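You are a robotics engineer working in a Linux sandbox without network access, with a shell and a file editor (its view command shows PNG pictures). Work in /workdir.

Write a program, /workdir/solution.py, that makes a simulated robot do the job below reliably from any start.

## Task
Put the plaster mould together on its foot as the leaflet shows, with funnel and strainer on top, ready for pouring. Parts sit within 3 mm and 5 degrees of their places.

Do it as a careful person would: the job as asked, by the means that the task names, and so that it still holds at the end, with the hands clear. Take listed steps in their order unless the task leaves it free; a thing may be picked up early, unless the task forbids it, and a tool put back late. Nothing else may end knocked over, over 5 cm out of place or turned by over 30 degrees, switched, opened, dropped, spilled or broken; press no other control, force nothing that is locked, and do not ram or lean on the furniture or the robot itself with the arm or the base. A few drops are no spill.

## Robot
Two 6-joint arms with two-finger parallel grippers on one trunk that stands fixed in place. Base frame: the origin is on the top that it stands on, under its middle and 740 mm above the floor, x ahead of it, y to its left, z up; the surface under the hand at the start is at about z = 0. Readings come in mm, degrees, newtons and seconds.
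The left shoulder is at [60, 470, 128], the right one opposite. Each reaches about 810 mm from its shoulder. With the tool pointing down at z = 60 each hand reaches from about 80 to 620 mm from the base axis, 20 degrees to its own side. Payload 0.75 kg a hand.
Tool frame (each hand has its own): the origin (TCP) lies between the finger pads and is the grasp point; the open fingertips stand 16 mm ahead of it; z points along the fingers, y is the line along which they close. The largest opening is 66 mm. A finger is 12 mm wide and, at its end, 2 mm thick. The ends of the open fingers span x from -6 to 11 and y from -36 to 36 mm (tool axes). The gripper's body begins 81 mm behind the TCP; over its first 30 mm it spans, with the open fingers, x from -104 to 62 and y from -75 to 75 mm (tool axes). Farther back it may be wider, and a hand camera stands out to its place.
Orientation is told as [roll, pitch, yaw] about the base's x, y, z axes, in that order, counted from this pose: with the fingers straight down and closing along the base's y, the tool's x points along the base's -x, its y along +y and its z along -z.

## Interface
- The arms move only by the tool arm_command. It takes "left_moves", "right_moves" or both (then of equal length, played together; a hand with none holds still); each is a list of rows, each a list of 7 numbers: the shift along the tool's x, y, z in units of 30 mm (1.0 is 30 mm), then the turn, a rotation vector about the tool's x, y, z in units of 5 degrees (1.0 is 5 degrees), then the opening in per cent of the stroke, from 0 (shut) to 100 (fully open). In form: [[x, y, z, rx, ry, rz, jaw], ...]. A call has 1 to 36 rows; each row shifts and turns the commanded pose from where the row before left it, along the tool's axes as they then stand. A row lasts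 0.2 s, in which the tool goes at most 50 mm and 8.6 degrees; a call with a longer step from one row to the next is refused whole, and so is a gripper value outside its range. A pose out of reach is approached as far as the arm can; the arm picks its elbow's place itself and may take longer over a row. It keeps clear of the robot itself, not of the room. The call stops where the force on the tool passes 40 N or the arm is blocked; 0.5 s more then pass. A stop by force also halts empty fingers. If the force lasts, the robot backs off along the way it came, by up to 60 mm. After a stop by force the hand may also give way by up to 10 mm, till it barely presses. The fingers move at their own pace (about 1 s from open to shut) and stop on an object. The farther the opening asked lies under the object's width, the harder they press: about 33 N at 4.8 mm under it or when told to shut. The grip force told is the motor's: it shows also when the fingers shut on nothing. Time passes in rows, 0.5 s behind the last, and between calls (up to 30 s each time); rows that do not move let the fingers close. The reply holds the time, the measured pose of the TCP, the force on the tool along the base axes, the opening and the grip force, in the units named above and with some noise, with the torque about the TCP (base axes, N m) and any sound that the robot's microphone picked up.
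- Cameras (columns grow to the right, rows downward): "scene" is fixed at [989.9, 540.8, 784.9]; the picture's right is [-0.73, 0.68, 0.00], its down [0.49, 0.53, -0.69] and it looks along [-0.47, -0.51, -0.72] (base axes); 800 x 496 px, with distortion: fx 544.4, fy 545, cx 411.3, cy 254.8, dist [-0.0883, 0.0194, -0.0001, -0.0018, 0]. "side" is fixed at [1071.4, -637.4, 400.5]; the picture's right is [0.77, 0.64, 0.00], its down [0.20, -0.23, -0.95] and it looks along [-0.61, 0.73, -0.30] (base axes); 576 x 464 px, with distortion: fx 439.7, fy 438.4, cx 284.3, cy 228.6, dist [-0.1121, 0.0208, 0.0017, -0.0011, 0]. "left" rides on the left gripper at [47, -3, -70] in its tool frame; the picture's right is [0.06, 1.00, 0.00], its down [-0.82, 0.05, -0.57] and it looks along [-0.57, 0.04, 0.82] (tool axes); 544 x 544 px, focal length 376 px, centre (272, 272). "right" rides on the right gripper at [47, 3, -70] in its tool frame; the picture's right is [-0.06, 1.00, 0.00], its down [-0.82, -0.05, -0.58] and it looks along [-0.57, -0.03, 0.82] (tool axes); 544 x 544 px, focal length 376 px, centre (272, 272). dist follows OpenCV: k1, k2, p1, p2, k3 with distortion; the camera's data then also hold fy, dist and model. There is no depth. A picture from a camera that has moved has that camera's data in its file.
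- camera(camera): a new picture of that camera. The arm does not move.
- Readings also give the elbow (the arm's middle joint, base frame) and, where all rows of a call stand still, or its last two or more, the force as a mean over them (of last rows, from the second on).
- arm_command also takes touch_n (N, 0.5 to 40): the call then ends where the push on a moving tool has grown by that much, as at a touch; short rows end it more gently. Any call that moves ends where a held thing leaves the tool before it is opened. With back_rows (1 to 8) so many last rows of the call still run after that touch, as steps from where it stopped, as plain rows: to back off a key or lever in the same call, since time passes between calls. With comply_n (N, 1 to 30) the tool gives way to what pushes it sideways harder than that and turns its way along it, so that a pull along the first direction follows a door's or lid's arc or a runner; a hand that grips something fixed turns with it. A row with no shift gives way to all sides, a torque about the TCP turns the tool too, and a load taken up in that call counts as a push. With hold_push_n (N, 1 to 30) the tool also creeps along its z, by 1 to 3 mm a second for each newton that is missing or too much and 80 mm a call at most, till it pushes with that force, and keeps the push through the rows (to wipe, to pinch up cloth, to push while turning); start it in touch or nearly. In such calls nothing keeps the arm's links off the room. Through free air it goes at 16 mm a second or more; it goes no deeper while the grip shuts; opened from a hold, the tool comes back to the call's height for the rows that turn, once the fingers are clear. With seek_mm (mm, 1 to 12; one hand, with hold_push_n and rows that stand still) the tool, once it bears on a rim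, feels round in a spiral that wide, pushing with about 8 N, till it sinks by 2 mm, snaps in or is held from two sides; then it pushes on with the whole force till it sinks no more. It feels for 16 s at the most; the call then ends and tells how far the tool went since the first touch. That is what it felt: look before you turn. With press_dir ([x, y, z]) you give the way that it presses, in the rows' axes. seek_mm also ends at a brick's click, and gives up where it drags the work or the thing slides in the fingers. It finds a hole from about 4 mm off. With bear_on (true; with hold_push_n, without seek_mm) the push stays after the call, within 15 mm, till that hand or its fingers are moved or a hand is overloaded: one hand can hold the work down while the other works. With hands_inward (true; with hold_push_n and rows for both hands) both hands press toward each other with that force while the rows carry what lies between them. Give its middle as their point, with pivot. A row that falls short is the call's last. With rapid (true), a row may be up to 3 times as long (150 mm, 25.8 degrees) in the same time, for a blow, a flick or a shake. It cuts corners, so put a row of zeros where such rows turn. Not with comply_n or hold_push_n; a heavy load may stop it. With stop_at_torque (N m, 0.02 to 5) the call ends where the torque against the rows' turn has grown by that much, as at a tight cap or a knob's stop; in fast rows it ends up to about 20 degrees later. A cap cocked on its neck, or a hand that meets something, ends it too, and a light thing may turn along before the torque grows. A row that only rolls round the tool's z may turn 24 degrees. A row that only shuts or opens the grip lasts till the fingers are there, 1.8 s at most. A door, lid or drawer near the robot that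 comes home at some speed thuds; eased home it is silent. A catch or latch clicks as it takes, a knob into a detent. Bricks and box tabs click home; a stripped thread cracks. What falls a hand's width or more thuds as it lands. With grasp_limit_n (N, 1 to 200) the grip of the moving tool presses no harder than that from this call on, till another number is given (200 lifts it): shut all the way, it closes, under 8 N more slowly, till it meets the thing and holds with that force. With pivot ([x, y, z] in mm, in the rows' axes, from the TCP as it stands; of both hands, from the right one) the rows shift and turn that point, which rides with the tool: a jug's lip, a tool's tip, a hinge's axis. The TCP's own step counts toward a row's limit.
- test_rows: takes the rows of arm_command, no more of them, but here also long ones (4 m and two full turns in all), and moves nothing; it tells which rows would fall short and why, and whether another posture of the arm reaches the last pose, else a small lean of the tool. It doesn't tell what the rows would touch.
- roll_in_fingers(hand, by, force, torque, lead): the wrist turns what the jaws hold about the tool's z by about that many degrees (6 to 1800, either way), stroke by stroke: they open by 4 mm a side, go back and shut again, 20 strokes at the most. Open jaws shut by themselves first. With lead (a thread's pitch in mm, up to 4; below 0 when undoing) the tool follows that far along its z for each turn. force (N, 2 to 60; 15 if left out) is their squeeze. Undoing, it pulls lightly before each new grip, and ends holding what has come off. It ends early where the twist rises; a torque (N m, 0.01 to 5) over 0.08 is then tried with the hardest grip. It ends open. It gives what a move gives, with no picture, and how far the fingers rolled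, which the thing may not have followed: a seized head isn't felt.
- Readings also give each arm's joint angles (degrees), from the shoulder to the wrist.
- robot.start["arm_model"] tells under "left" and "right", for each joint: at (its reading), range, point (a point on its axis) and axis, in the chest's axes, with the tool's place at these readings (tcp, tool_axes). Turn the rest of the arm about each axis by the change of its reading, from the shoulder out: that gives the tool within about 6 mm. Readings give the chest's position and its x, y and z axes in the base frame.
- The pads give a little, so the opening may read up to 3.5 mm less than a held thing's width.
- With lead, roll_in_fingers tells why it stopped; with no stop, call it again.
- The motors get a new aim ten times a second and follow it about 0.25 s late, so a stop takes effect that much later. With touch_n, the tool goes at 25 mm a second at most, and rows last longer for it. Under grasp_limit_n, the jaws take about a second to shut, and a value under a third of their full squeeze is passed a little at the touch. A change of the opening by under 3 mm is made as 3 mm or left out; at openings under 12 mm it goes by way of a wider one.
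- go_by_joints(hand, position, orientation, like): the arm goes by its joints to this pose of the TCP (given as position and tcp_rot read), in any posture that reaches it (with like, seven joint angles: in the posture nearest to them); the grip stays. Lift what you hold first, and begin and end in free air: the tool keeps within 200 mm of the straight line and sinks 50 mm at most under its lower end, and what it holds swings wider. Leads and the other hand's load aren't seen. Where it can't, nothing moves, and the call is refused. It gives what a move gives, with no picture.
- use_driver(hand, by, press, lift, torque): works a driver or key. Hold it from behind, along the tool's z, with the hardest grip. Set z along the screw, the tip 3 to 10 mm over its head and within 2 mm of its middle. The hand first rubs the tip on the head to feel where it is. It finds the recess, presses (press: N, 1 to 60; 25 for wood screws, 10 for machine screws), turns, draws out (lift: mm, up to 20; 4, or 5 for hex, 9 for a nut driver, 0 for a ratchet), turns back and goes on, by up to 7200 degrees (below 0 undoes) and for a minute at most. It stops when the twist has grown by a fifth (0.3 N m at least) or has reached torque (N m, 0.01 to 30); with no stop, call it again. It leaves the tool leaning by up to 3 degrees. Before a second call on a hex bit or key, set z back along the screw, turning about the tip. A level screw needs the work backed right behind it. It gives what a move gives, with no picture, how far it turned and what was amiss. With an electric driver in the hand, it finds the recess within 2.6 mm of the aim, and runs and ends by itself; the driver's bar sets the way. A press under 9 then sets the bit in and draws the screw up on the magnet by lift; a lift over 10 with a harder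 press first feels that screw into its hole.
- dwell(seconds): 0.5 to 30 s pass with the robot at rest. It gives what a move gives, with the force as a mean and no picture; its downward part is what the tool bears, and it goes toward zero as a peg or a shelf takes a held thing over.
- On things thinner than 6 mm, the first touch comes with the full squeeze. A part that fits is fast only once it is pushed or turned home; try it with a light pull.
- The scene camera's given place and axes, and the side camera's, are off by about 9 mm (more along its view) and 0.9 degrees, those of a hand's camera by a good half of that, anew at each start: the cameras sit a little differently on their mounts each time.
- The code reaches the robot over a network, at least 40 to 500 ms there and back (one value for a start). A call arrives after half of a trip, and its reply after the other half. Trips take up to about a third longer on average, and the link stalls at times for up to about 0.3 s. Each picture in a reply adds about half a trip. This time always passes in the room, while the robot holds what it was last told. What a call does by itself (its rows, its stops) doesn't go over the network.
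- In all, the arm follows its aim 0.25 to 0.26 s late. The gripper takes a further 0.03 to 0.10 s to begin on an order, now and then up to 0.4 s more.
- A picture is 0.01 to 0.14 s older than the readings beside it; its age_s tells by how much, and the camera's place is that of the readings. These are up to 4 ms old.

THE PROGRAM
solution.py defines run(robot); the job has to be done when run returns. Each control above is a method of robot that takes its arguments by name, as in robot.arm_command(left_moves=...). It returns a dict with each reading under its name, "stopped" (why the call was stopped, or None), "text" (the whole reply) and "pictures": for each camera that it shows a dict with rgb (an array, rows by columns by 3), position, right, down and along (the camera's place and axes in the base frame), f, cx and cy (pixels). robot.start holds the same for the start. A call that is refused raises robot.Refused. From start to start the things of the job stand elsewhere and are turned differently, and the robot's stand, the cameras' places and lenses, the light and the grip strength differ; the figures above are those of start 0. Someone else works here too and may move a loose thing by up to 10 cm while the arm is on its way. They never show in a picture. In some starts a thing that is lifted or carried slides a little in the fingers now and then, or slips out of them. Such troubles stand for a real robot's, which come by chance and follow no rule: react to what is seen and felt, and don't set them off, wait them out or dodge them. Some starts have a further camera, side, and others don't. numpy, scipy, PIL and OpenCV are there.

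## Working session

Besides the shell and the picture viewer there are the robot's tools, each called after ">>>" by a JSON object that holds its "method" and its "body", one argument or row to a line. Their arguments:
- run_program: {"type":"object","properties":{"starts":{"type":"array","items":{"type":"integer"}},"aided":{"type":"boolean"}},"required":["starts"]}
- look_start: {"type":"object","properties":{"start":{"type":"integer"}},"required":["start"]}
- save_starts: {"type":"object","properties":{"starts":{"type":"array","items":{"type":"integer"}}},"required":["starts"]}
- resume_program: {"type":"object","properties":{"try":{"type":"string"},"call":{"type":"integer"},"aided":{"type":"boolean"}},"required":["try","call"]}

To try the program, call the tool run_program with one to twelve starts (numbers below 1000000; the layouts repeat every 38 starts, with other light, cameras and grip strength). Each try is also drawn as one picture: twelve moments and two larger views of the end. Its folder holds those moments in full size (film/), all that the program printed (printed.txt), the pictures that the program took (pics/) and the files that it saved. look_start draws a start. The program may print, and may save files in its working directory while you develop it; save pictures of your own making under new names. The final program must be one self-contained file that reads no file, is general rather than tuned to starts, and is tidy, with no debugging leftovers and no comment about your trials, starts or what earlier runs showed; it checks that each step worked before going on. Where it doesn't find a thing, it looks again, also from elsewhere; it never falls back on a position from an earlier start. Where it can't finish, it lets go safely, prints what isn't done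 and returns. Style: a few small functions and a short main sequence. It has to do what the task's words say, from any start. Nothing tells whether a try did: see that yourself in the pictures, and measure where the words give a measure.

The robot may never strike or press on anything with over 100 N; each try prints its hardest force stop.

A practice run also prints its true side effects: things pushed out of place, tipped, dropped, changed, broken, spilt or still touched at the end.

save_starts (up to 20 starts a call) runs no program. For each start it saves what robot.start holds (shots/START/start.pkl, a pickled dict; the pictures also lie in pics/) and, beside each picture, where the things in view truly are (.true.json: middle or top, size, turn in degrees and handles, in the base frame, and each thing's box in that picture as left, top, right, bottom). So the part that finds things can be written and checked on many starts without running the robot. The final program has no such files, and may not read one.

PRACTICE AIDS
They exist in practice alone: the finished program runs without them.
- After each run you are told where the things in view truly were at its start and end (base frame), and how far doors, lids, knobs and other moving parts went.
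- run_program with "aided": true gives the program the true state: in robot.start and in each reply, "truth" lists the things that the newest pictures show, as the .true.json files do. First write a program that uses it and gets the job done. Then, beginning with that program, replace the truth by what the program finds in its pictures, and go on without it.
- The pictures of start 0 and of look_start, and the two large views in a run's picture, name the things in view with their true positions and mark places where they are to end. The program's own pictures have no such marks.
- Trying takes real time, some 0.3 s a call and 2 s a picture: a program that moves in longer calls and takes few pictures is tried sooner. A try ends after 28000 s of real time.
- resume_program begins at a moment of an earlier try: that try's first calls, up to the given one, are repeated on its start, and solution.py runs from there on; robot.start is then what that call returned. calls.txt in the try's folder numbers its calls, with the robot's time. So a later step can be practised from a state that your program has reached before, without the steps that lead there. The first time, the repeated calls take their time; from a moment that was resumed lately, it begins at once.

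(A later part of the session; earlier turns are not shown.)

```bash
cd /workdir; cat src/40_arm.py src/50_room.py
```

```text
# ---------------------------------------------------------------- the arms

UPPER_ARM, FOREARM, HAND_LENGTH, ELBOW_BEND = 305.94, 300.0, 199.8, 11.31
JOINT_RANGE = np.array([[-100, -75, 36, -165, 12, -168], [100, 66, 160, 165, 121, 168]])
FRICTION_LEAD = np.array([[-0.12, -1.3, -0.25, -0.2, -0.4, -0.05], [0.15, 0.35, 0.35, 0.05, -0.1, 0.1]])
MOST_TRIM, MOST_SAG = np.array([[0.5, 2.2, 3.0, 1.0, 1.8, 1.0], [0.7, 2.4, 2.0, 1.6, 1.6, 1.6]])
ARM_DOUBT = doubt(0.8, 0.8, 0.8, 3, 3, 2, 8, 8, 4)
MOUNT_DOUBT = doubt(1.2, 1.2, 1.2, 0.3, 0.3, 0.3)
CAMERA_MOUNTS = {"left": make_pose(rotation((-28.09, -26.45, 83.63)), (47.22, -2.81, -69.89)),
                 "right": make_pose(rotation((-26.89, -28.54, 90.22)), (47.47, 2.78, -69.43))}
FULL_OPENING = 66.0
AS_READ = np.zeros(9)


class Trouble(Exception):
    """A step did not work."""


def euler(order, angles):
    turns = Rotation.from_euler(order, angles.reshape(-1, len(order)), degrees=True)
    return turns.as_matrix().reshape(*angles.shape[:-1], 3, 3)


def spread(start, end, count):
    """So many poses along the straight way from start to end, slow at both ends."""
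    step = step_between(start, end, start[:3, 3])
    return np.array([nudged(start, share * step, start[:3, 3]) for share in eased(count)])


def eased(count):
    return np.sin(np.linspace(0, np.pi / 2, count + 1)[1:]) ** 2


class Hand:
    """One arm with its gripper and camera. Poses are true ones: the readings, corrected by the
    arm's error (six joint offsets and a shift of its base), which is learnt from the pictures."""

    def __init__(self, robot, side):
        self.robot, self.side, self.reading = robot, side, robot.start
        self.shoulder = np.add(robot.start["arm_model"][side]["point"][1], robot.start["chest position"])
        self.aim, self.error, self.doubt = self.read_pose, AS_READ, ARM_DOUBT
        self.sag, self.trim = np.zeros(6), np.zeros(6)
        self.opening, self.load, self.grip, self.grasp = FULL_OPENING, None, None, None
        self.last_view, self.other = View(robot.start["pictures"][side]), None
        self.mount = fit_mount(self.last_view, CAMERA_MOUNTS[side], self.width)[0]

    @property
    def width(self):
        return self.reading[self.side + "_width"]

    @property
    def read_pose(self):
        axes = euler("xyz", np.array(self.reading[self.side + "_tcp_rot"])) * [-1, 1, -1]
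        return make_pose(axes, self.reading[self.side + "_position"])

    @property
    def posture(self):
        return self.joints(self.read_pose, AS_READ)

    @property
    def pose(self):
        return self.links(self.posture)[1]

    def joints(self, poses, error=None):
        """The joint readings for tool poses; those of a stretched arm where they are out of reach."""
        error = self.error if error is None else error
        x, y, z = np.moveaxis(poses[..., :3, 3] - HAND_LENGTH * poses[..., :3, 2] - self.shoulder - error[6:], -1, 0)
        swivel, slant = np.arctan2(y, x), np.arctan2(np.hypot(x, y), z)
        reach = np.sqrt(x * x + y * y + z * z).clip(10, UPPER_ARM + FOREARM - 5.5)
        upper = slant - np.arccos((UPPER_ARM ** 2 + reach ** 2 - FOREARM ** 2) / (2 * UPPER_ARM * reach))
        fore = slant + np.arccos((FOREARM ** 2 + reach ** 2 - UPPER_ARM ** 2) / (2 * FOREARM * reach))
        x, y, z = np.moveaxis(poses[..., :3, :3], (-2, -1), (0, 1))
        x, y = x * np.cos(swivel) + y * np.sin(swivel), y * np.cos(swivel) - x * np.sin(swivel)
        x, z = x * np.cos(fore) - z * np.sin(fore), z * np.cos(fore) + x * np.sin(fore)
        angles = [swivel, upper, fore - upper, np.arctan2(y[2], x[2]), np.arccos(z[2].clip(-1, 1)), np.arctan2(z[1], -z[0])]
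        return np.degrees(np.stack(angles, -1)) + [0, -ELBOW_BEND, ELBOW_BEND, 0, 0, 0] - error[:6]

    def links(self, joints, error=None):
        """The elbow's places and the tool's poses for joint readings."""
        error = self.error if error is None else error
        joints = joints + error[:6] + [0, ELBOW_BEND, -ELBOW_BEND, 0, 0, 0]
        upper = euler("ZY", joints[..., :2])
        fore, elbow = upper @ euler("Y", joints[..., 2:3]), self.shoulder + error[6:] + UPPER_ARM * upper[..., 2]
        poses = np.zeros((*joints.shape[:-1], 4, 4)) + np.eye(4)
        poses[..., :3, :3] = fore @ euler("ZYZ", joints[..., 3:])
        poses[..., :3, 3] = elbow + FOREARM * fore[..., 2] + HAND_LENGTH * poses[..., :3, 2]
        return elbow, poses

    def send(self, aims):
        """Commands these poses, one a row."""
        steps = inv(np.array([self.aim, *aims[:-1]])) @ aims
        jaw = 100 * min(self.opening, FULL_OPENING) / FULL_OPENING
        rows = [[*(step[:3, 3] / 30).tolist(), *(rotation_vector(step) / 5).tolist(), float(jaw)] for step in steps]
        for first in range(0, len(rows), 36):
            self.reading = self.robot.arm_command(**{self.side + "_moves": rows[first:first + 36]})
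            self.aim = self.read_pose if self.reading["stopped"] else aims[first:first + 36][-1]
            if self.load:
                self.load.pose = self.pose @ inv(self.grasp)
            if self.reading["stopped"]:
                raise Trouble(self.reading["stopped"].split(";")[0])

    def follow(self, path, free=True):
        """Goes through these postures, each command leading by what friction would hold back.
        What a move in free air falls short by is trimmed out of the next one."""
        side, aims = np.full(6, 0.5), []
        for before, joints in zip([self.posture, *path], path):
            side = np.clip(side + (joints - before) / 0.2, 0, 1)
            aims.append(joints + self.sag + self.trim + FRICTION_LEAD[0] * (1 - side) + FRICTION_LEAD[1] * side)
        self.send(self.links(np.array(aims), AS_READ)[1])
        if free and norm((self.links(path[-1])[1] - self.pose)[:3, 3]) > 35:
            self.aim = self.read_pose
            raise Trouble(f"the {self.side} arm falls short")
        self.trim = np.clip(self.trim + 0.4 * free * (path[-1] - self.posture).clip(-1, 1), -MOST_TRIM, MOST_TRIM)

    def swing(self, corners):
        """Goes by its joints through these postures. At the end, in free air, the trim tells how the arm sags."""
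        path = [self.posture]
        for corner in corners:
            poses = self.links(np.linspace(path[-1], corner, 11))[1]
            steps = np.array([step_between(a, b, a[:3, 3]) for a, b in zip(poses, poses[1:])])
            count = int(10 * max(norm(steps[:, :3], axis=1).max() / 20, norm(steps[:, 3:], axis=1).max() / 4.5)) + 3
            path += list(path[-1] + (corner - path[-1]) * eased(count)[:, None])
        self.follow(np.array(path[1:]))
        self.sag = np.clip(self.sag + self.trim + 0.25 * (path[-1] - self.posture).clip(-2, 2), -MOST_SAG, MOST_SAG)
        self.trim = np.zeros(6)

    def slide(self, goal, pace=10.0, free=True):
        """Goes straight to the goal, by about pace mm a row."""
        step = step_between(self.pose, goal, self.pose[:3, 3])
        count = int(max(norm(step[:3]) / pace, norm(step[3:]) / 3)) + 3
        self.follow(self.joints(spread(self.pose, goal, count)), free)

    def settle(self, goal, within=1.4):
        """Goes to a goal in free air, and again if it fell short."""
        for _ in range(3):
            self.slide(goal)
            if norm((goal - self.pose)[:3, 3] * [1, 1, 0.45]) < within:
                break

    def set_opening(self, opening):
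        self.opening = opening
        self.send(np.array([self.aim] * 7))

    def view(self):
        """A new picture, with the place of its camera as far as the arm's error is known."""
        view = View(self.robot.camera(camera=self.side)["pictures"][self.side])
        posture = self.joints(view.pose @ inv(CAMERA_MOUNTS[self.side]), AS_READ)
        view.pose = view.expected = self.links(posture)[1] @ self.mount
        view.slope = 10 * np.array([step_between(view.pose, self.links(posture, self.error + step)[1] @ self.mount, view.pivot)
                                    for step in np.eye(9) / 10]).T
        view.doubt = view.slope @ self.doubt @ view.slope.T + MOUNT_DOUBT
        view.blockers = [Thing(Gripper(self.width, 1.5), inv(self.mount)),
                         Thing(Gripper(self.other.width, 3), inv(view.pose) @ self.other.pose)]
        self.last_view = view
        return view

    def learn(self, view):
        """Corrects the arm's error by a view that was fitted to things of known pose."""
        gain = self.doubt @ view.slope.T @ inv(view.doubt)
        self.error = self.error + gain @ step_between(view.expected, view.pose, view.expected[:3, 3])
        self.doubt = self.doubt - gain @ (view.doubt - view.doubt_left[:6, :6]) @ gain.T + 0.004 * ARM_DOUBT


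# ---------------------------------------------------------------- keeping clear

HAND_BOXES = np.array([[(-104, -75, -135), (62, 75, -81)], [(30, -22, -95), (66, 22, -56)]], float)
HAND_CORNERS = np.array([np.where([k & 1, k & 2, k & 4], high, low) for low, high in HAND_BOXES for k in range(8)])


class Bench:
    """The two hands, the parts found so far, and those of them that are built into the mould."""

    def __init__(self, robot):
        self.robot, self.hands = robot, [Hand(robot, "left"), Hand(robot, "right")]
        self.hands[0].other, self.hands[1].other = self.hands[::-1]
        self.things, self.built, self.spots, self.boards, self.middle, self.lost = [], [], set(), set(), 0.0, None
        self.setbacks, self.chance, self.checked = 0, np.random.default_rng(0), True
        self.votes = -0.01 * norm(LEAFLET_GUESSES[:, :2, 3] - (290, 0), axis=1)

    @property
    def leaflet(self):
        return LEAFLET_GUESSES[self.votes.argmax()]

    @property
    def foot(self):
        return self.built[0]

    @property
    def loose(self):
        return [thing for thing in self.things if thing not in self.built + [hand.load for hand in self.hands]]

    def forget(self, thing):
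        """Drops a part that is no longer where it was thought to be, unless a hand has it."""
        if thing in self.loose:
            self.things.remove(thing)
            self.lost = thing.pivot

    def whims(self, count):
        """Small random costs, which grow with the setbacks, so that what failed is done another way."""
        return self.chance.random(count) * min(1.5, 0.4 * self.setbacks)

    def obstacles(self, hand, skip=()):
        """Points to keep clear of, each followed by the room to leave round it: the leaflet, the
        parts and, if a hand is given, the other arm."""
        card = on_card(np.linspace(-1, 1, 15)[:, None] * (LEAFLET_HALF_WIDTH + 15), np.linspace(0, LEAFLET_HEIGHT, 10))
        groups = [roomy(apply(self.leaflet, card), 5)]
        groups += [roomy(apply(thing.pose, thing.shape.sparse), 0) for thing in self.things
                   if thing not in skip and not (hand and thing is hand.load)]
        return np.vstack(groups + ([arm_points(hand.other, hand.other.pose)] if hand else []))


def roomy(points, room):
    return np.insert(np.array(points, float), 3, room, axis=1)


def arm_points(hand, pose):
    body = [(x, y, z) for x in np.linspace(-104, 62, 5) for y in np.linspace(-75, 75, 5) for z in (-81, -135)]
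    body += [(x, y, z) for x in (-25, 25) for y in (-45, 45) for z in (-45, -190)] + [(55, 0, -56)]
    forearm = np.linspace(hand.links(hand.joints(pose))[0], apply(pose, (0, 0, -HAND_LENGTH)), 8)
    return np.vstack([roomy(apply(pose, body), 12), roomy(apply(pose, fingertips(hand.width)), 0), roomy(forearm, 60)])


def fingertips(opening):
    return np.array([(x, side * (opening / 2 + 2), 16) for x in (-1.4, 8.6) for side in (-1, 1)])


def box_gap(points, low, high):
    return np.maximum(low - points, points - high).max(-1)


def rod_gap(points, starts, ends):
    ways, offsets = (ends - starts)[:, None], points - starts[:, None]
    share = np.clip((offsets * ways).sum(-1) / (ways ** 2).sum(-1), 0, 1)
    return norm(offsets - share[..., None] * ways, axis=-1)


def clearance(hand, joints, opening, obstacles):
    """For each posture, how far the arm, its gripper and its load stay from obstacles and boards."""
    elbows, poses = hand.links(joints)
    wrists, points = poses[:, :3, 3] - HAND_LENGTH * poses[:, :3, 2], obstacles[:, :3]
    local = (points - poses[:, None, :3, 3]) @ poses[:, :3, :3]
    x, back, out = local[..., 0], 16 - local[..., 2], abs(local[..., 1]) - np.reshape(opening, (-1, 1)) / 2
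    gaps = [np.max([-back, back - 100, -out, out - 2 - 0.45 * back, -1.4 - 0.36 * back - x, x - 8.6 - 0.25 * back], 0),
            box_gap(local, (-45, -45, -230), (45, 45, -81)), rod_gap(points, elbows, wrists) - 45]
    gaps += [box_gap(local, *box) for box in HAND_BOXES]
    if hand.load:
        hull = hand.load.shape.hull
        gaps.append(box_gap(apply(hand.grasp, local), hull.min(0), hull.max(0)))
    lowest = np.minimum((poses[:, 2, :3] @ HAND_CORNERS.T).min(1) + poses[:, 2, 3], wrists[:, 2] - 45)
    return np.minimum((np.min(gaps, 0) - obstacles[:, 3]).min(1), lowest - BOARD_TOP + 4)


def joint_margin(joints):
    return np.minimum(joints - JOINT_RANGE[0], JOINT_RANGE[1] - joints).min(-1)


def way_clearance(hand, corners, obstacles):
    """How far a way through these postures stays from everything, with more room asked in its middle."""
    counts = [int(abs(b - a).dot([1, 1, 0.8, 0.4, 0.4, 0.25]) / 3) + 2 for a, b in zip(corners, corners[1:])]
    joints = np.vstack([np.linspace(a, b, n) for a, b, n in zip(corners, corners[1:], counts)])
    gaps, poses = clearance(hand, joints, max(hand.width, 1), obstacles), hand.links(joints)[1]
    low = apply(inv(hand.grasp), hand.load.shape.sparse) if hand.load else fingertips(hand.width)
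    gaps = np.minimum(gaps, (poses[:, 2, :3] @ low.T).min(1) + poses[:, 2, 3] - BOARD_TOP + 4)
    from_ends = [gaps[end] - 3 + 0.12 * norm(poses[:, :3, 3] - poses[end, :3, 3], axis=1) for end in (0, -1)]
    return (gaps - np.minimum(np.minimum(*from_ends), 16)).min()


def ways(start, end, chance):
    """Ways from one posture to another, the plain ones first: straight, lifted, or roundabout."""
    lifts = [rise * np.array([0, -1 - fold, 2 * fold, 0, -fold, 0]) for rise in (4, 8, 13, 19, 27) for fold in (0, 0.8)]
    yield [start, end]
    for up in lifts:
        yield from ([start, start + up, end + up, end], [start, start + up, end], [start, end + up, end])
    for k in range(120):
        up = lifts[k % len(lifts)]
        yield [start, start + up, (start + end) / 2 + 1.5 * up + chance.normal(0, [18, 14, 14, 20, 20, 20]), end + up, end]


def travel(bench, hand, *goals):
    """Takes the hand to the first of the goals that a clear way leads to. The other hand makes
    room if it is in the way."""
    other = hand.other
    for last_chance in (bool(other.load) or np.allclose(goals[0], home(hand)), True):
        obstacles = bench.obstacles(hand)
        for end in hand.joints(np.array(goals)):
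            if clearance(hand, end[None], hand.width, arm_points(other, other.pose))[0] > (3 if last_chance else 10):
                for corners in ways(hand.posture, end, bench.chance):
                    if joint_margin(np.array(corners[1:])).min() > -5 and way_clearance(hand, corners, obstacles) >= 0:
                        return hand.swing(corners[1:])
        if last_chance:
            raise Trouble(f"no clear way for the {hand.side} arm")
        travel(bench, other, home(other))


def looking(hand, eye, target, roll=0, top=UP):
    """The tool pose with the camera at the eye and aimed at the target."""
    along = unit(np.subtract(target, eye))
    right = unit(np.cross(along, top))
    return make_pose(np.column_stack([right, np.cross(along, right), along]), eye) @ turn("z", roll) @ inv(hand.mount)


def overhead(hand, x, y):
    """The pose nearest to a place from which the camera looks down on it."""
    for back in range(0, 200, 25):
        eye = np.array([x - back, y + back * np.sign(hand.shoulder[1] - y), 410])
        for roll in (0, 15, -15, 30, -30):
            pose = looking(hand, eye, (x + 30, y, 0), roll, top=(1, 0, 0))
            if joint_margin(hand.joints(pose)) > 3:
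                return pose
    raise Trouble(f"the {hand.side} hand cannot look there")


def home(hand):
    return overhead(hand, 400, 0.8 * hand.shoulder[1])


def viewpoints(bench, hand, thing, tools):
    """The poses from which the hand's camera best sees a thing and the mould, while the other
    hand is at any of the tool poses."""
    centre = (thing.pivot + [*bench.foot.pivot[:2], thing.pivot[2] / 2]) / 2
    eyes = [apply(shift(*centre) @ turn("z", azimuth) @ turn("y", -rise), (distance, 0, 0))
            for azimuth in range(0, 360, 15) for rise, distance in ((22, 215), (35, 215), (48, 230), (30, 270))]
    poses = np.array([[looking(hand, eye, centre, roll) for roll in range(0, 360, 45)] for eye in eyes])
    joints = hand.joints(poses)
    obstacles = np.vstack([bench.obstacles(hand), roomy(apply(thing.pose, thing.shape.sparse), 25)]
                          + [arm_points(hand.other, tool) for tool in tools])
    ease = np.minimum(joint_margin(joints), 15) - 0.03 * abs(joints - hand.posture)[..., 3:].sum(-1)
    reachable = joint_margin(joints) > 3
    reachable[reachable] = clearance(hand, joints[reachable], FULL_OPENING, obstacles) > 20
    ease[~reachable] = -np.inf
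    view, options = copy.copy(hand.last_view), []
    for row in np.flatnonzero(reachable.any(1)):
        pose = poses[row, ease[row].argmax()]
        view.pose = pose @ hand.mount
        view.blockers = [Thing(Gripper(FULL_OPENING, 2), inv(hand.mount)), Thing(Gripper(35, 3), inv(view.pose) @ tools[0])]
        seen = [len(visible_edges(view, t, [thing, *bench.built], every=4)) for t in (thing, bench.foot)]
        steepness = np.clip(unit(eyes[row] - thing.pivot)[2], 0.1, 0.62)
        merit = seen[0] * seen[1] ** 0.3 * steepness * (60 + ease[row].max()) / norm(eyes[row] - centre)
        options.append((merit / (1 + bench.whims(1)[0]), pose))
    if not options:
        raise Trouble(f"the {hand.side} hand has nowhere to look from")
    return [pose for _, pose in sorted(options, key=lambda option: -option[0])[:8]]
```

```bash
cd /workdir; cat src/55_grips.py src/60_look.py
```

```text
# ---------------------------------------------------------------- choosing grips and routes

Grip = namedtuple("Grip", "pose held width opening lead_in cost seats")
Route = namedtuple("Route", "cost hand grip path kind")
NO_ROUTE, cost_of = Route(np.inf, None, None, None, None), attrgetter("cost")
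STAND_OFF, LIFT, DETOUR_COST, DEAD_END_COST = 45, 25, 1.5, 20


def pinches(frames, leans, depth, width, cost=0.0, seats=True):
    """Grips that come along the z of each frame, close along its y and lean about that. The
    fingertips go depth beyond the frame's origin."""
    poses = [(frame @ turn("y", lean) @ turn("z", flip) @ shift(-3.6, 0, depth - 16), lean)
             for frame in frames for lean in leans for flip in (0, 180)]
    return [Grip(pose, pose, width, min(width + 16, FULL_OPENING), pose @ shift(z=-26), cost + (lean / 30) ** 2, seats)
            for pose, lean in poses]


def across(azimuth, radius, z):
    """A frame that looks down on a part and closes along its radius."""
    return turn("z", azimuth) @ shift(radius, 0, z) @ turn("x", 180) @ turn("z", 90)


def astride(azimuth, radius, z):
    """A frame that looks down on a lug or handle and closes across it."""
    return turn("z", azimuth) @ shift(radius, 0, z) @ turn("y", 180)


def edge_grips(side, roll):
    """Grips for a wall on its back: they come down steeply on one edge, and it rolls into line."""
    frame = across(45 * side, 41.5, 37)
    grips = pinches([frame @ turn("y", 90 * side)], range(-36, 37, 18), 6, 19, roll / 20, seats=False)
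    steeper = nudged(np.eye(4), np.array([0, 0, 0, 0, 0, roll * side]), frame[:3, 3])
    return [grip._replace(pose=steeper @ grip.pose, lead_in=steeper @ grip.lead_in, opening=40) for grip in grips]


def scoop_grips(end, width, cost):
    """Grips for a wall on its face: one fingertip slides along the table and under one of its ends,
    which tips up into line."""
    tip = shift(11.4, 0, 45) @ end @ shift(z=30.5)
    grips = pinches([tip @ turn("y", 31) @ across(0, FULL_OPENING / 2, 0)], [0], 0, width, cost, seats=False)
    held = pinches([tip @ across(0, width / 2 + 5.5, 0)], [0], 0, width)
    return [grip._replace(held=level.pose, lead_in=shift(*apply(end, (3, 0, 18))) @ grip.pose, opening=FULL_OPENING)
            for grip, level in zip(grips, held)]


FLIP = turn("x", 180)
SCOOPS = scoop_grips(np.eye(4), 31, 5) + scoop_grips(FLIP, 33, 6)
GRIPS = {
    WALL: [grip for a in range(-14, 15, 7) for lean in range(-42, 43, 6)
           for grip in pinches([across(a, 30.6, 83)], [lean], 11.5 - (lean / 27) ** 2, 33, (a / 20) ** 2)]
    + [grip for side in (-1, 1) for roll in (15, 28) for grip in edge_grips(side, roll)] + SCOOPS,
    HOOP: pinches([astride(a, 63, 9) for a in (0, 180)], range(-9, 55, 9), 3, 13.5)
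    + pinches([across(a, 49.2, 18) for a in (45, 90, 135, 225, 270, 315)], (-20, 0, 20), 9, 2.4, 2, seats=False),
    COLLAR: pinches([across(a, 0, 20) for a in range(0, 360, 15)], (0, 12, 24, 36, 48), 4, 58)
    + pinches([across(a, 0, 17) @ FLIP for a in range(0, 360, 15)], (0, 24, 48, 70, 90), 4, 58, seats=False),
    FUNNEL: pinches([across(a, 39, 60) for a in range(0, 360, 30)], range(-48, 49, 12), 6, 4)
    + pinches([across(a, 0, 9) @ FLIP for a in range(0, 360, 30)], (0, 20, 40, 60, 80), 4, 26.8, seats=False),
    STRAINER: pinches([astride(0, 58, 18)], range(-36, 55, 9), 3, 11.8)
    + pinches([across(a, 37.7, 14) for a in range(60, 301, 60)], (-20, 0, 20), 7, 11, 2, seats=False)
    + pinches([astride(0, 82, 17) @ FLIP], range(-45, 46, 15), 2, 11.8, seats=False),
}


def grip_costs(hand, shape, paths, grips, obstacles, slack=0):
    """What it costs to bring a shape along each of the paths by each of the grips; inf where the
    hand cannot follow a path, or has no room at its end. A hand that has made its grip is allowed
    more slack."""
    slack += 4 * bool(hand.load)
    grasps, openings = np.array([grip.pose for grip in grips]), np.array([grip.opening for grip in grips])
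    poses, *before = np.swapaxes(paths, 0, 1)[::-1, :, None]
    tools = poses @ grasps
    joints = hand.joints(np.array([tools, tools @ shift(z=-STAND_OFF), *(pose @ grasps for pose in before)]))
    margin = joint_margin(joints).min(0)
    floors = (poses[..., 2, :3] @ shape.hull.T).min(-1) + poses[..., 2, 3]
    tips = tools[..., 2, :] @ (3.6, 0, 16, 1) - 5 * abs(tools[..., 2, 0]) - (openings / 2 + 2) * abs(tools[..., 2, 1])
    costs = np.where((margin > -slack) & (tips > floors - 1 - slack / 2), np.maximum(0, 1 - margin / 12), np.inf)
    rows, columns = np.nonzero(np.isfinite(costs))
    bare = copy.copy(hand)
    bare.load = None
    for first in range(0, len(rows), 100):
        row, column = rows[first:first + 100], columns[first:first + 100]
        gap = np.minimum(*(clearance(bare, stage[row, column], openings[column], obstacles) for stage in joints[:2]))
        costs[row, column] += np.where(gap > 4 - slack, np.maximum(0, 1 - gap / 20), np.inf)
    return costs


def cheapest(hand, shape, paths, grips, costs, obstacles):
    """For each path, the cheapest of the grips with their costs that also serves for it, and that cost."""
    usable = np.flatnonzero(np.isfinite(costs))
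    if not len(usable):
        return [None] * len(paths), np.full(len(paths), np.inf)
    held = [grips[k]._replace(pose=grips[k].held) for k in usable]
    totals = grip_costs(hand, shape, paths, held, obstacles) + costs[usable]
    return [grips[k] for k in usable[totals.argmin(1)]], totals.min(1)


def from_above(pose):
    return [shift(z=LIFT) @ pose, pose]


def stages(bench, thing, kind):
    """The poses in which a thing may change grips, the nearest to the mould first: level or upright
    in the air, at rest on the bare table, or put aside in any way."""
    shape = thing.shape
    if kind == "air":
        places = [(x, bench.middle + y, z) for x in (400, 470) for y in (-170, -90, 0, 90, 170) for z in (160, 230)]
        turns = [turn("z", yaw) @ turn("y", 90) @ turn("z", spin) for yaw in (-110, -70, 70, 110) for spin in (0, 90, 180, 270)]
        turns += [turn("z", yaw) for yaw in range(0, 360, 30)]
    else:
        places, rests = sorted(bench.spots), [thing.pose, np.eye(4), *shape.rests] if kind == "aside" else shape.rests[:1]
        turns = [turn("z", yaw) @ shape.grounded(rest) for rest in rests for yaw in range(0, 360, 15 * len(rests))]
    others, chosen = bench.obstacles(None, [thing])[:, :3], []
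    room = norm(apply(turns[0], shape.hull)[:, :2], axis=1).max() + 16
    for place in sorted(places, key=lambda place: norm(place - bench.foot.pivot) + 0.3 * norm(place - thing.pivot)):
        gap = norm((others - place)[:, :2], axis=1)[others[:, 2] > place[2] - 70].min(initial=999)
        if gap > room and all(norm(np.subtract(place, old)) > 35 for old in chosen):
            chosen.append(place)
    return [shift(*place) @ pose for place in chosen[:20] for pose in turns]


def onward(route, shape, finishes, obstacles):
    """What it costs to take a shape on from the end of a route. finishes tells, for each hand, what
    each grip costs from there."""
    if route.kind == "air":
        taker, giver = route.hand.other, arm_points(route.hand, route.path[-1] @ route.grip.held)
        return cheapest(taker, shape, [route.path], GRIPS[shape], finishes[taker], np.vstack([obstacles, giver]))[1][0]
    return min(DEAD_END_COST, *(cheapest(hand, shape, [route.path], GRIPS[shape], costs, obstacles)[1][0]
                                for hand, costs in finishes.items()))


def detour(bench, thing, kind, starts, finishes):
    """The cheapest route to a change of grips. starts holds each hand's grips and what they cost so far."""
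    paths, obstacles = [from_above(pose) for pose in stages(bench, thing, kind)], bench.obstacles(None, [thing])
    extra = DETOUR_COST + np.linspace(0, 0.7, len(paths)) + bench.whims(len(paths))
    best, routes = NO_ROUTE, []
    for hand, grips, costs in starts if paths else ():
        chosen, totals = cheapest(hand, thing.shape, paths, grips, costs, obstacles)
        routes += [Route(cost, hand, grip, path, kind) for cost, grip, path in zip(totals + extra, chosen, paths)]
    for route in sorted(routes, key=cost_of):
        if route.cost + min(DEAD_END_COST, *(costs.min() for costs in finishes.values())) < best.cost:
            best = min(best, route._replace(cost=route.cost + onward(route, thing.shape, finishes, obstacles)), key=cost_of)
    return best


def awkwardness(bench, poses, obstacles):
    """How ill each of the poses suits a wall that lies on its face and is to be scooped up."""
    scoops = np.min([grip_costs(hand, WALL, poses[:, None], SCOOPS, obstacles) for hand in bench.hands], (0, 2))
    wrists, middles = (poses @ (0, 0, 250, 1))[:, :3], (poses @ (*WALL.middle, 1))[:, None, :2]
    stretch = np.min([norm(wrists - hand.shoulder, axis=1) for hand in bench.hands], 0)
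    crowding = np.maximum(0, 66 - norm(obstacles[:, :2] - middles, axis=2).min(1))
    astray = norm(np.array(sorted(bench.spots))[:, :2] - middles, axis=2).min(1)
    return np.minimum(scoops, 3) + np.maximum(0, stretch - 560) / 60 + (crowding / 20) ** 2 + astray / 60


def shoves(bench, thing, way):
    """The routes that push a lying wall from one way, along an arc, to where it is easier to grip."""
    frame, obstacles = shift(17, 0, 43) @ turn("x", way), surroundings(bench, thing, bench.hands[0])
    grips = pinches([frame @ shift(y=63) @ turn("y", -90) @ turn("z", 90)], (-15, 0, 15), 0, 28)
    arcs = [(radius, length) for radius in (-400, -130, -70, 70, 130, 400) for length in (45, 70, 95, 120)]
    paths = np.array([[nudged(thing.pose, np.r_[0, 0, 0, 0, 0, -np.degrees(share * length / radius)],
                              apply(thing.pose @ frame, (0, 0, radius))) for share in eased(30)] for radius, length in arcs])
    effort = sum(awkwardness(bench, paths[:, stage], obstacles) for stage in (16, 20, 24))
    effort += np.array(arcs)[:, 1] / 60 + bench.whims(len(arcs))
    for hand in bench.hands:
        rolls = hand.joints(paths[:, [0, -1], None] @ np.array([grip.pose for grip in grips]))[..., 5]
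        before = grip_costs(hand, WALL, [from_above(thing.pose)], grips, obstacles) + [grip.cost for grip in grips]
        costs = before + grip_costs(hand, WALL, paths, grips, obstacles) + effort[:, None]
        costs[abs(rolls[:, 1] - rolls[:, 0]) > 180] = np.inf
        path, grip = np.unravel_index(costs.argmin(), costs.shape)
        yield Route(costs.min(), hand, grips[grip], paths[path], "shove")


def on_mould(bench, thing):
    return norm((thing.pivot - bench.foot.pivot)[:2]) < 50


def surroundings(bench, thing, hand):
    """What to keep clear of in gripping a thing. A wall that lies on the table is gripped so low
    that the boards count too."""
    obstacles = bench.obstacles(hand if hand.other.load else None, [thing] + bench.built * bool(on_mould(bench, thing)))
    floor = apply(thing.pose, thing.shape.hull)[:, 2].min()
    if thing.shape is WALL and tilt_of(thing.pose) > 45 and floor < BOARD_TOP / 2:
        boards = [(x, y, floor + BOARD_TOP, 0) for x, y, _ in bench.boards if norm(thing.pivot[:2] - (x, y)) < 160]
        return np.vstack([obstacles, *boards])
    return obstacles


def drops(bench, grips, seat):
    """For each grip, how far over the seat a part has to be let go for the fingers to stay clear of
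    the mould; inf if that is too far."""
    skin = np.vstack([apply(inv(seat) @ place_of(bench, thing), thing.shape.skin) for thing in bench.built[-2:]])

    def clear(grip, drop):
        return not Gripper(grip.width, 0).contains(apply(inv(shift(z=drop - 1) @ grip.held), skin)).any()

    return np.array([next((drop for drop in (0, 1.5, 3) if grip.seats and clear(grip, drop)), np.inf) for grip in grips])


def plan(bench, thing, paths, kinds=("seat", "table", "air"), handing_over=False):
    """The cheapest route for a thing: by one of the paths into its seat, or to a change of grips."""
    shape, grips, beside = thing.shape, GRIPS[thing.shape], bench.obstacles(None, [thing, *bench.built])
    own = np.array([grip.cost for grip in grips]) + bench.whims(len(grips))
    holders, routes = [hand for hand in bench.hands if hand.load is thing], [NO_ROUTE]
    misfit = drops(bench, grips, paths[0][-1]) / 2
    if holders and not handing_over:
        starts = [(hand, [hand.grip._replace(held=hand.grasp)], np.zeros(1)) for hand in holders]
        misfit_now = drops(bench, [holders[0].grip], paths[0][-1]) / 2
    else:
        misfit_now, lift = misfit, [from_above(thing.pose)]
        starts = [(hand, grips, own + grip_costs(hand, shape, lift, grips, surroundings(bench, thing, hand))[0])
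                  for hand in bench.hands if not hand.load]
    for kind in kinds:
        if kind == "seat":
            for hand, choice, costs in starts:
                chosen, totals = cheapest(hand, shape, paths, choice, costs + misfit_now, beside)
                routes.append(Route(totals.min(), hand, chosen[totals.argmin()], paths[totals.argmin()], kind))
        else:
            finishes = {hand: own + misfit + grip_costs(hand, shape, paths, grips, beside).min(0) for hand in bench.hands}
            routes.append(detour(bench, thing, kind, starts, finishes))
        best = min(routes, key=cost_of)
        if best.cost < (3 + bench.setbacks / 2 if kind == "seat" and not holders else DEAD_END_COST):
            break
    if not best.hand and not holders and shape is WALL and thing.pose[2, 0] > 0.9 and bench.spots:
        routes += [route for way in range(0, 360, 90) for route in shoves(bench, thing, way)]
    return min(routes, key=cost_of)


# ---------------------------------------------------------------- looking

PARTS = {FOOT: 1, WALL: 3, HOOP: 1, COLLAR: 1, FUNNEL: 1, STRAINER: 1}


class MouldAstray(Trouble):
    """The mould does not show where it should."""


class NotFound(Trouble):
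    """A search of the whole table was in vain."""


def lacking(things):
    return [shape for shape, count in PARTS.items() if sum(thing.shape is shape for thing in things) < count]


def standing(thing):
    """Where a thing that stands on either end is bound to be: level, on the table or a board."""
    axis = thing.pose[:3, 2] * np.sign(thing.pose[2, 2])
    level = nudged(thing.pose, np.r_[0, 0, 0, np.degrees(np.cross(axis, UP))], thing.pivot)
    return shift(z=(0 if thing.shape is FOOT else 7) - apply(level, thing.shape.hull)[:, 2].min()) @ level


def level_by(hand, view, found):
    """Learns the hand's error from those of the things found that stand upright."""
    level = [thing for thing in found if thing.shape not in (HOOP, STRAINER) and abs(thing.pose[2, 2]) > 0.99]
    if level:
        for thing in found:
            thing.doubt = doubt(30, 30, 1 if thing.shape is FOOT else 4, 0.3, 0.3, 8) if thing in level else loose(thing.shape, 30)
        priors = [view.pose] + [standing(thing) if thing in level else thing.pose for thing in found]
        view.doubt_left = adjust([view], found, (3, 3, 2, 2), [view, *found], priors)
        hand.learn(view)


def survey_view(bench, hand):
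    """Finds anew all loose parts that the hand has in plain view."""
    view = hand.view()
    placed = bench.built and view.shows(view.project(bench.foot.pivot), 60) and take_bearings(bench, hand, view, 45)
    mark_colours(view)
    if placed:
        bench.votes = 0.9 * bench.votes + leaflet_votes(view)
    mark_work_area(view, bench.leaflet)
    known = [thing for thing in bench.things if thing not in bench.loose]
    found = find_parts(view, lacking(known), known)
    if not placed:
        level_by(hand, view, found)
    bench.things = known + [old for old in bench.loose if not in_plain_view(view, old)
                            and all(norm(old.pivot - new.pivot) > 30 for new in found)]
    for thing in sorted(found, key=lambda thing: thing.score):
        if thing.shape not in lacking(bench.things):
            alike = [old for old in bench.loose if old.shape is thing.shape]
            bench.things.remove(min(alike, key=lambda old: norm(old.pivot - thing.pivot) + 1000 * (old in found)))
        bench.things.append(thing)
    bench.spots |= bare_spots(view)
    bench.boards = board_spots(view, bench.boards)


def look_down(bench, hand, x, y):
    hand.opening = FULL_OPENING
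    travel(bench, hand, *(overhead(hand, x + dx, y + dy) for dx, dy in ((0, 0), (-40, 0), (0, 50), (0, -50))))
    survey_view(bench, hand)


def find_foot(bench):
    """Finds the foot, by which both hands take their bearings from then on."""
    for x, y in [(x, y) for x in (400, 330, 480) for y in (-20, 60, -120, 160)]:
        hand = bench.hands[y < 0]
        look_down(bench, hand, x, y)
        bench.things = [thing for thing in bench.things if thing.shape is FOOT]
        if bench.things:
            bench.built = list(bench.things)
            bench.foot.pose, bench.middle = shift(*bench.foot.pose[:2, 3]), bench.foot.pose[1, 3]
            locate(bench, hand, 12)
            look_down(bench, hand.other, 400, bench.middle + 0.1 * hand.other.shoulder[1])
            return
    raise NotFound("the foot is not to be found")


def find_mould(bench):
    """Looks for the mould from above, in case it has been moved."""
    hand = min(bench.hands, key=lambda hand: (bool(hand.load), norm(hand.shoulder - bench.foot.pivot)))
    x, y = bench.foot.pivot[:2]
    travel(bench, hand.other, home(hand.other))
    travel(bench, hand, *(overhead(hand, x - 70, y + share * hand.shoulder[1]) for share in (0.05, 0.15, 0.3)))
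    view = hand.view()
    view.doubt = doubt(60, 60, 4, 0.3, 0.3, 0.3)
    if track(view, bench.built, view, 115, bench.things) < 0.4:
        raise MouldAstray("the mould is not to be found")
    for thing in bench.built:
        thing.pose = shift(*(view.expected - view.pose)[:2, 3]) @ thing.pose


def survey(bench, wanted):
    """Looks down from place after place, the nearest to a lost part first, while parts are missing.
    Only for the wanted shape does it search the whole table."""
    stations = [(400, bench.middle + y) for y in (290, -290, 420, -420, 150, -150)]
    if bench.lost is not None:
        stations = [bench.lost[:2] + offset for offset in ((-50, 0), (30, 0), (-110, 0), (-30, 110), (-30, -110))] + stations
    stations += [(x, y) for x in (330, 480) for y in (-500, -360, -220, -80, 80, 220, 360, 500)]
    for count, (x, y) in enumerate(stations):
        at_hand = any(thing.shape is wanted for thing in bench.loose)
        if not lacking(bench.things) or at_hand and count >= 4:
            bench.lost = None
            return
        look_down(bench, bench.hands[int(y < 0)], x, y)
    raise NotFound(f"no {wanted.name} is to be found")


def sight(bench, view, thing, reach, lean=None):
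    """Finds a thing anew in a view, up to reach mm from where it is thought to be."""
    before = thing.pose
    thing.doubt = loose(thing.shape, reach) if lean is None else doubt(reach, reach, reach, lean, lean, lean)
    if track(view, [thing], thing, reach, bench.things) < 0.45:
        thing.pose = before
        return False
    return True


def take_bearings(bench, hand, view, reach):
    """Places a view by the mould in it, and learns the hand's error from that. Tells whether it did."""
    if track(view, bench.built, view, reach, bench.things) < 0.35:
        view.pose = view.expected
        return False
    hand.learn(view)
    return True


def locate(bench, hand, reach):
    """A view from the hand, placed by the mould in it."""
    view = hand.view()
    if not take_bearings(bench, hand, view, reach):
        raise MouldAstray("the mould is not where it was")
    return view


def see_hold(bench, hand, view, reach, lean=4):
    """Corrects how the load sits in the hand by a view of it. Tells whether it was seen."""
    seen = sight(bench, view, hand.load, reach, lean) or sight(bench, view, hand.load, 30, 10)
    hand.grasp = inv(hand.load.pose) @ hand.pose
    return seen


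def measure(bench, unsettled):
    """Fits the mould's parts to the last view from each hand. All but the unsettled ones are known
    to lie level in their seats."""
    views = [hand.last_view for hand in bench.hands]
    parts = [thing for thing in bench.built[1:] if thing not in unsettled] + unsettled
    for thing in parts:
        thing.doubt = doubt(2, 2, 2, 2, 2, 2) if thing in unsettled else doubt(1.3, 1.3, 0.3, 0.2, 0.2, 1.5)
    priors = [view.pose for view in views] + [place_of(bench, thing) for thing in parts]
    adjust(views, [bench.foot, *parts], (9, 7, 5, 4, 3, 2, 2), views + parts, priors, others=bench.things)


def watch(bench, hand, reach):
    """Lets the other hand see where the hand's load truly is. The strainer has much play in its
    seat, so both hands look at that."""
    if not see_hold(bench, hand, locate(bench, hand.other, 3), reach, 3):
        raise Trouble(f"the {hand.load.shape.name} is not seen in the hand")
    if hand.load.shape is STRAINER:
        view = hand.view()
        if track(view, [*bench.built, hand.load], view, 8) > 0.35:
            measure(bench, [hand.load])
            hand.grasp = inv(hand.load.pose) @ hand.pose
```

```bash
cd /workdir; cat src/70_skills.py src/90_main.py
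```

```text
# ---------------------------------------------------------------- taking and placing

def holds(hand):
    return hand.width > 0.5 * hand.grip.width


def check_hold(hand):
    if not holds(hand):
        raise Trouble(f"the {hand.load.shape.name} is not in the fingers")


def close_in(bench, hand, thing, grip):
    """Brings the open fingers round a thing, under the hand's own camera."""
    hand.opening = FULL_OPENING
    travel(bench, hand, thing.pose @ grip.pose @ shift(z=-STAND_OFF))
    for reach, stage in ((25, grip.lead_in), (8, grip.pose), (3, grip.pose), (3, grip.pose)):
        if not sight(bench, hand.view(), thing, reach) or thing.score < 0.56 - 0.04 * bench.setbacks:
            bench.forget(thing)
            raise Trouble(f"the {thing.shape.name} is not where it was")
        if np.isinf(grip_costs(hand, thing.shape, [[thing.pose]], [grip], surroundings(bench, thing, hand), 6)):
            raise Trouble(f"the {thing.shape.name} does not lie as it seemed")
        if norm((thing.pose @ grip.pose - hand.pose)[:3, 3]) < 2:
            break
        hand.opening = grip.opening if stage is grip.pose else FULL_OPENING
        hand.settle(thing.pose @ stage)


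def take(bench, hand, thing, grip):
    """Grips a thing and lifts it, or takes it over from the other hand."""
    close_in(bench, hand, thing, grip)
    grasp = inv(thing.pose) @ hand.pose @ inv(grip.pose) @ grip.held
    hand.set_opening(0)
    hand.load, hand.grip, hand.grasp = thing, grip, grasp
    check_hold(hand)
    if hand.other.load is thing:
        let_go(hand.other)
    else:
        hand.slide(shift(z=LIFT if grip.held is grip.pose else 3 * LIFT) @ hand.pose)
    check_hold(hand)
    see_hold(bench, hand, hand.view(), *((5, 4) if grip.held is grip.pose else (15, 12)))


def let_go(hand):
    hand.set_opening(min(hand.width + 14, FULL_OPENING))
    hand.load = None
    hand.slide(hand.pose @ shift(z=-STAND_OFF), pace=8)


def set_down(bench, hand, path):
    """Stands the load on the table, lowering it till the arm no longer follows."""
    travel(bench, hand, path[0] @ hand.grasp)
    check_hold(hand)
    see_hold(bench, hand, hand.view(), 8)
    hand.settle(shift(z=11) @ path[-1] @ hand.grasp, 2)
    for height in range(3, -22, -4):
        tool = shift(z=height) @ path[-1] @ hand.grasp
        hand.slide(tool, pace=3, free=False)
        if hand.pose[2, 3] > tool[2, 3] + 5:
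            break
    let_go(hand)


def shove(bench, thing, route):
    """Pushes a lying wall along the table, with two fingertips at its side."""
    hand = route.hand
    close_in(bench, hand, thing, route.grip)
    hand.follow(hand.joints(route.path @ inv(route.path[0]) @ thing.pose @ route.grip.pose), free=False)
    hand.slide(hand.pose @ shift(z=-STAND_OFF))
    bench.forget(thing)


def miss(thing, goal):
    """How far a part is from the goal, in the goal's axes: mm at its middle, then degrees."""
    step = step_between(np.eye(4), inv(goal) @ thing.pose, thing.shape.middle)
    if not thing.shape.spin:
        step[3:] = np.degrees(np.cross(UP, (inv(goal) @ thing.pose)[:3, 2]))
    return step


def steer(bench, hand, goal, within):
    """Brings the load to a pose in free air, under the other hand's camera."""
    for attempt in range(7):
        if joint_margin(hand.joints(goal @ hand.grasp)) < -6:
            break
        hand.settle(goal @ hand.grasp)
        check_hold(hand)
        watch(bench, hand, 6)
        if norm(miss(hand.load, goal) * [1, 1, 0.3, 0.7, 0.7, 0.6]) < within + 0.15 * attempt:
            return
    raise Trouble(f"the {hand.load.shape.name} cannot be brought over its seat")


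def lower_in(bench, hand, seat, depth):
    """Lowers the load into its seat, which holds it once it is within depth of the bottom. Where it
    comes down off centre or is caught on the rim, it is raised a little and centred anew."""
    push, lead = 1.0, np.zeros(2)
    for attempt in range(6):
        hand.slide(seat @ shift(*lead, -push) @ hand.grasp, pace=3, free=False)
        check_hold(hand)
        watch(bench, hand, 6)
        off = miss(hand.load, seat)
        centred = norm(off[:2]) < 1.6 + 0.3 * attempt and norm(off[3:]) < 2.5 + 0.5 * attempt
        if centred and off[2] < (min(2.5, depth) if attempt < 3 else depth):
            return
        if centred and off[2] < max(depth, 5):
            push = min(push + min(off[2], 4), 9)
        else:
            push, lead = min(push + 1, 4), np.clip(lead - 0.5 * off[:2], -1.5, 1.5)
            steer(bench, hand, shift(z=off[2] + 4) @ seat, 1.4)
    raise Trouble(f"the {hand.load.shape.name} does not go into its seat")


def fit_in(bench, hand, path, step):
    """Brings the load along the path into its seat while the other hand watches, and lets go."""
    thing, seat = hand.load, path[-1]
    tools = [pose @ hand.grasp for pose in (path[-2], path[0], seat)] + [seat @ hand.grasp @ shift(z=-STAND_OFF)]
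    if norm(miss(thing, seat)[:2]) < 10 and norm(miss(thing, seat)[3:]) < 25:
        path = [thing.pose, *path[-2:]]
    else:
        travel(bench, hand, path[0] @ hand.grasp)
    hand.other.opening = FULL_OPENING
    travel(bench, hand.other, *viewpoints(bench, hand.other, Thing(thing.shape, path[-2]), tools))
    locate(bench, hand.other, 25)
    check_hold(hand)
    watch(bench, hand, 20)
    for pose in path[1:-1]:
        steer(bench, hand, pose, 1.4 if pose is path[-2] else 2.6)
    drop = drops(bench, [hand.grip], seat)[0]
    lower_in(bench, hand, shift(z=drop) @ seat, step.depth - drop)
    thing.step = step
    bench.built.append(thing)
    bench.checked = False
    let_go(hand)
    thing.pose = shift(z=seat[2, 3] - thing.pose[2, 3]) @ thing.pose


def back_off(bench, hand):
    """Frees a hand from where trouble left it. A load is lifted, or forgotten if it is gone."""
    hand.set_opening(hand.opening)
    if hand.load and not holds(hand):
        thing, hand.load = hand.load, None
        bench.forget(thing)
    if hand.load:
        if hand.pose[2, 3] < 240:
            hand.slide(shift(z=LIFT) @ hand.pose, free=False)
        see_hold(bench, hand, hand.view(), 10)
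    elif hand.opening < FULL_OPENING or clearance(hand, hand.posture[None], hand.width, bench.obstacles(hand))[0] < 12:
        let_go(hand)
        hand.opening = FULL_OPENING


# ---------------------------------------------------------------- the job

Step = namedtuple("Step", "shape azimuth height depth entries")
SIDEWAYS = [[(48, 34 * side, 28), (14, 3 * side, 20), (0.8, 0, 18)] for side in (-1, 0, 1)]
STEPS = [Step(WALL, 120, 20, 6, SIDEWAYS),
         Step(WALL, 240, 20, 6, SIDEWAYS),
         Step(WALL, 0, 20, 6, SIDEWAYS),
         Step(HOOP, 90, 86, 16, [[(0, 0, 52), (0, 0, 32)]]),
         Step(COLLAR, 0, 103.4, 3.5, [[(0, 0, 34), (0, 0, 14)]]),
         Step(FUNNEL, 0, 113.6, 12, [[(0, 0, 46), (0, 0, 28)]]),
         Step(STRAINER, 90, 167, 7, [[(0, 0, 38), (0, 0, 19)]])]
MOST_TROUBLES = 30


def steps_left(bench):
    return [step for step in STEPS if all(thing.step is not step for thing in bench.built)]


def places(bench, step):
    """The poses that the leaflet allows the part of a step."""
    return [bench.foot.pose @ shift(z=step.height) @ turn("z", step.azimuth + spin)
            for spin in range(0, 360, step.shape.spin or 15)]


def place_of(bench, thing):
    return min(places(bench, thing.step), key=lambda place: norm(place - thing.pose)) if thing.step else thing.pose


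def paths_to(bench, step):
    """The ways into the seat of a step. A wall follows the walls already there, with a little room."""
    turns = [miss(thing, place_of(bench, thing))[5] for thing in bench.built if thing.shape is step.shape]
    give = turn("z", np.clip(sum(turns) / max(len(turns), 1), -2, 2)) @ shift(0.4 * (step.shape is WALL and len(turns) < 2))
    return [[place @ give @ shift(*offset) for offset in [*entry, (0, 0, 0)]]
            for place in places(bench, step) for entry in step.entries]


def first_route(bench, step, paths):
    """The part to use for a step, and its route."""
    held = [hand.load for hand in bench.hands if hand.load]
    if not held:
        survey(bench, step.shape)
    spare = held or [thing for thing in bench.loose if thing.shape is step.shape]
    for thing in sorted(spare, key=lambda thing: norm(thing.pivot - apply(paths[0][-1], step.shape.middle))):
        route = plan(bench, thing, paths)
        if route.hand:
            return thing, route
    for thing in spare:
        bench.forget(thing)
    raise Trouble(f"no grip takes the {step.shape.name} to its place")


def put_aside(bench, thing):
    """Stands a part on the table, from a hand or from the mould."""
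    paths = paths_to(bench, next(step for step in steps_left(bench) if step.shape is thing.shape))
    while (route := plan(bench, thing, paths, ("table", "aside"))).hand:
        if route.hand.load is thing:
            return set_down(bench, route.hand, route.path)
        take(bench, route.hand, thing, route.grip)
    raise Trouble(f"the {thing.shape.name} cannot be put aside")


def install(bench, step):
    """Takes a part, changes grips as often as its route asks, and puts it into its seat."""
    paths = paths_to(bench, step)
    for thing in sorted(bench.loose, key=lambda thing: -thing.pivot[2]):
        if thing.shape is not step.shape and on_mould(bench, thing):
            put_aside(bench, thing)
    thing, route = first_route(bench, step, paths)
    for _ in range(10):
        hand, handing_over = route.hand, False
        if not hand:
            break
        if route.kind == "shove":
            shove(bench, thing, route)
            thing, route = first_route(bench, step, paths)
            continue
        if hand.load is not thing:
            take(bench, hand, thing, route.grip)
        elif route.kind == "table":
            set_down(bench, hand, route.path)
        elif route.kind == "air":
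            travel(bench, hand, route.path[-1] @ hand.grasp)
            check_hold(hand)
            handing_over = True
        else:
            return fit_in(bench, hand, route.path, step)
        route = plan(bench, thing, paths, handing_over=handing_over)
    raise Trouble(f"no grip takes the {step.shape.name} to its place")


def astray(bench, thing):
    """Whether a built part is seen to be out of its place."""
    off = miss(thing, place_of(bench, thing))
    play = min(1.9 + 0.3 * bench.setbacks, 2.8) if thing.shape is STRAINER else 3
    return thing.seen > 60 and (thing.score < 0.42 or norm(off[:2]) > play or abs(off[2]) > 2.2 or norm(off[3:]) > 4)


def misplaced(bench):
    """The built parts that are out of their places, by the last view from each hand."""
    wrong = bench.built[1:]
    for _ in range(2):
        measure(bench, wrong)
        wrong = [thing for thing in bench.built[1:] if astray(bench, thing)]
    return wrong


def loosen(bench, wrong):
    """Counts the wrong parts as loose again, with all that is stacked on them. Walls stay as they
    are once the hoop holds them."""
    hooped = any(thing.shape is HOOP for thing in bench.built)
    lowest = min([thing.step.height for thing in wrong if thing.shape not in (WALL, HOOP)], default=np.inf)
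    free = [thing for thing in bench.built[1:]
            if thing.step.height > lowest or thing in wrong and not (hooped and thing.shape is WALL)]
    for thing in free:
        bench.built.remove(thing)
        thing.step = None
        if not any(sight(bench, hand.last_view, thing, 20, 10) for hand in bench.hands):
            bench.forget(thing)
    return free


def inspect(bench):
    """Checks the mould, looking again from elsewhere in case of doubt. Gives the parts that are out
    of their places and cannot be got at."""
    wrong = []
    if not all(take_bearings(bench, hand, hand.view(), 8) for hand in bench.hands) or misplaced(bench):
        for hand in bench.hands:
            hand.opening = FULL_OPENING
            travel(bench, hand, *viewpoints(bench, hand, bench.built[-1], [hand.other.pose]))
            locate(bench, hand, 25)
        wrong = misplaced(bench)
    bench.checked = True
    for thing in loosen(bench, wrong):
        raise Trouble(f"the {thing.shape.name} is not in its place")
    return wrong


def attempt(bench, action, *arguments):
    """Does something that the job can go on without."""
    try:
        action(bench, *arguments)
    except (Trouble, bench.robot.Refused) as trouble:
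        print("Trouble:", trouble)


def empty_hands(bench):
    for hand in bench.hands:
        if hand.load:
            put_aside(bench, hand.load)


def recover(bench, trouble):
    bench.setbacks += 1
    for hand in bench.hands:
        attempt(bench, back_off, hand)
    if isinstance(trouble, MouldAstray):
        find_mould(bench)
    if bench.setbacks % 4 == 0:
        empty_hands(bench)


def assemble(bench):
    """Does the steps that are left. Gives the parts that are out of place and cannot be got at."""
    if not bench.built:
        find_foot(bench)
    while True:
        if bench.checked:
            install(bench, steps_left(bench)[0])
        wrong, bench.setbacks = inspect(bench), 0
        if not steps_left(bench):
            return wrong


def withdraw(bench):
    """Puts down what is still held and takes both hands clear."""
    attempt(bench, empty_hands)
    for hand in 2 * bench.hands:
        attempt(bench, travel, hand, home(hand))


def run(robot):
    bench, troubles, wrong = Bench(robot), [], []
    while len(troubles) < MOST_TROUBLES and sum(isinstance(trouble, NotFound) for trouble in troubles) < 2:
        try:
            if troubles:
                recover(bench, troubles[-1])
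            wrong = assemble(bench)
            break
        except (Trouble, robot.Refused) as trouble:
            print("Trouble:", trouble)
            troubles.append(trouble)
    withdraw(bench)
    undone = [step.shape.name for step in steps_left(bench)] + [thing.shape.name for thing in wrong]
    print("Not in place: " + ", ".join(undone) if undone else "The mould is ready for pouring.")
```

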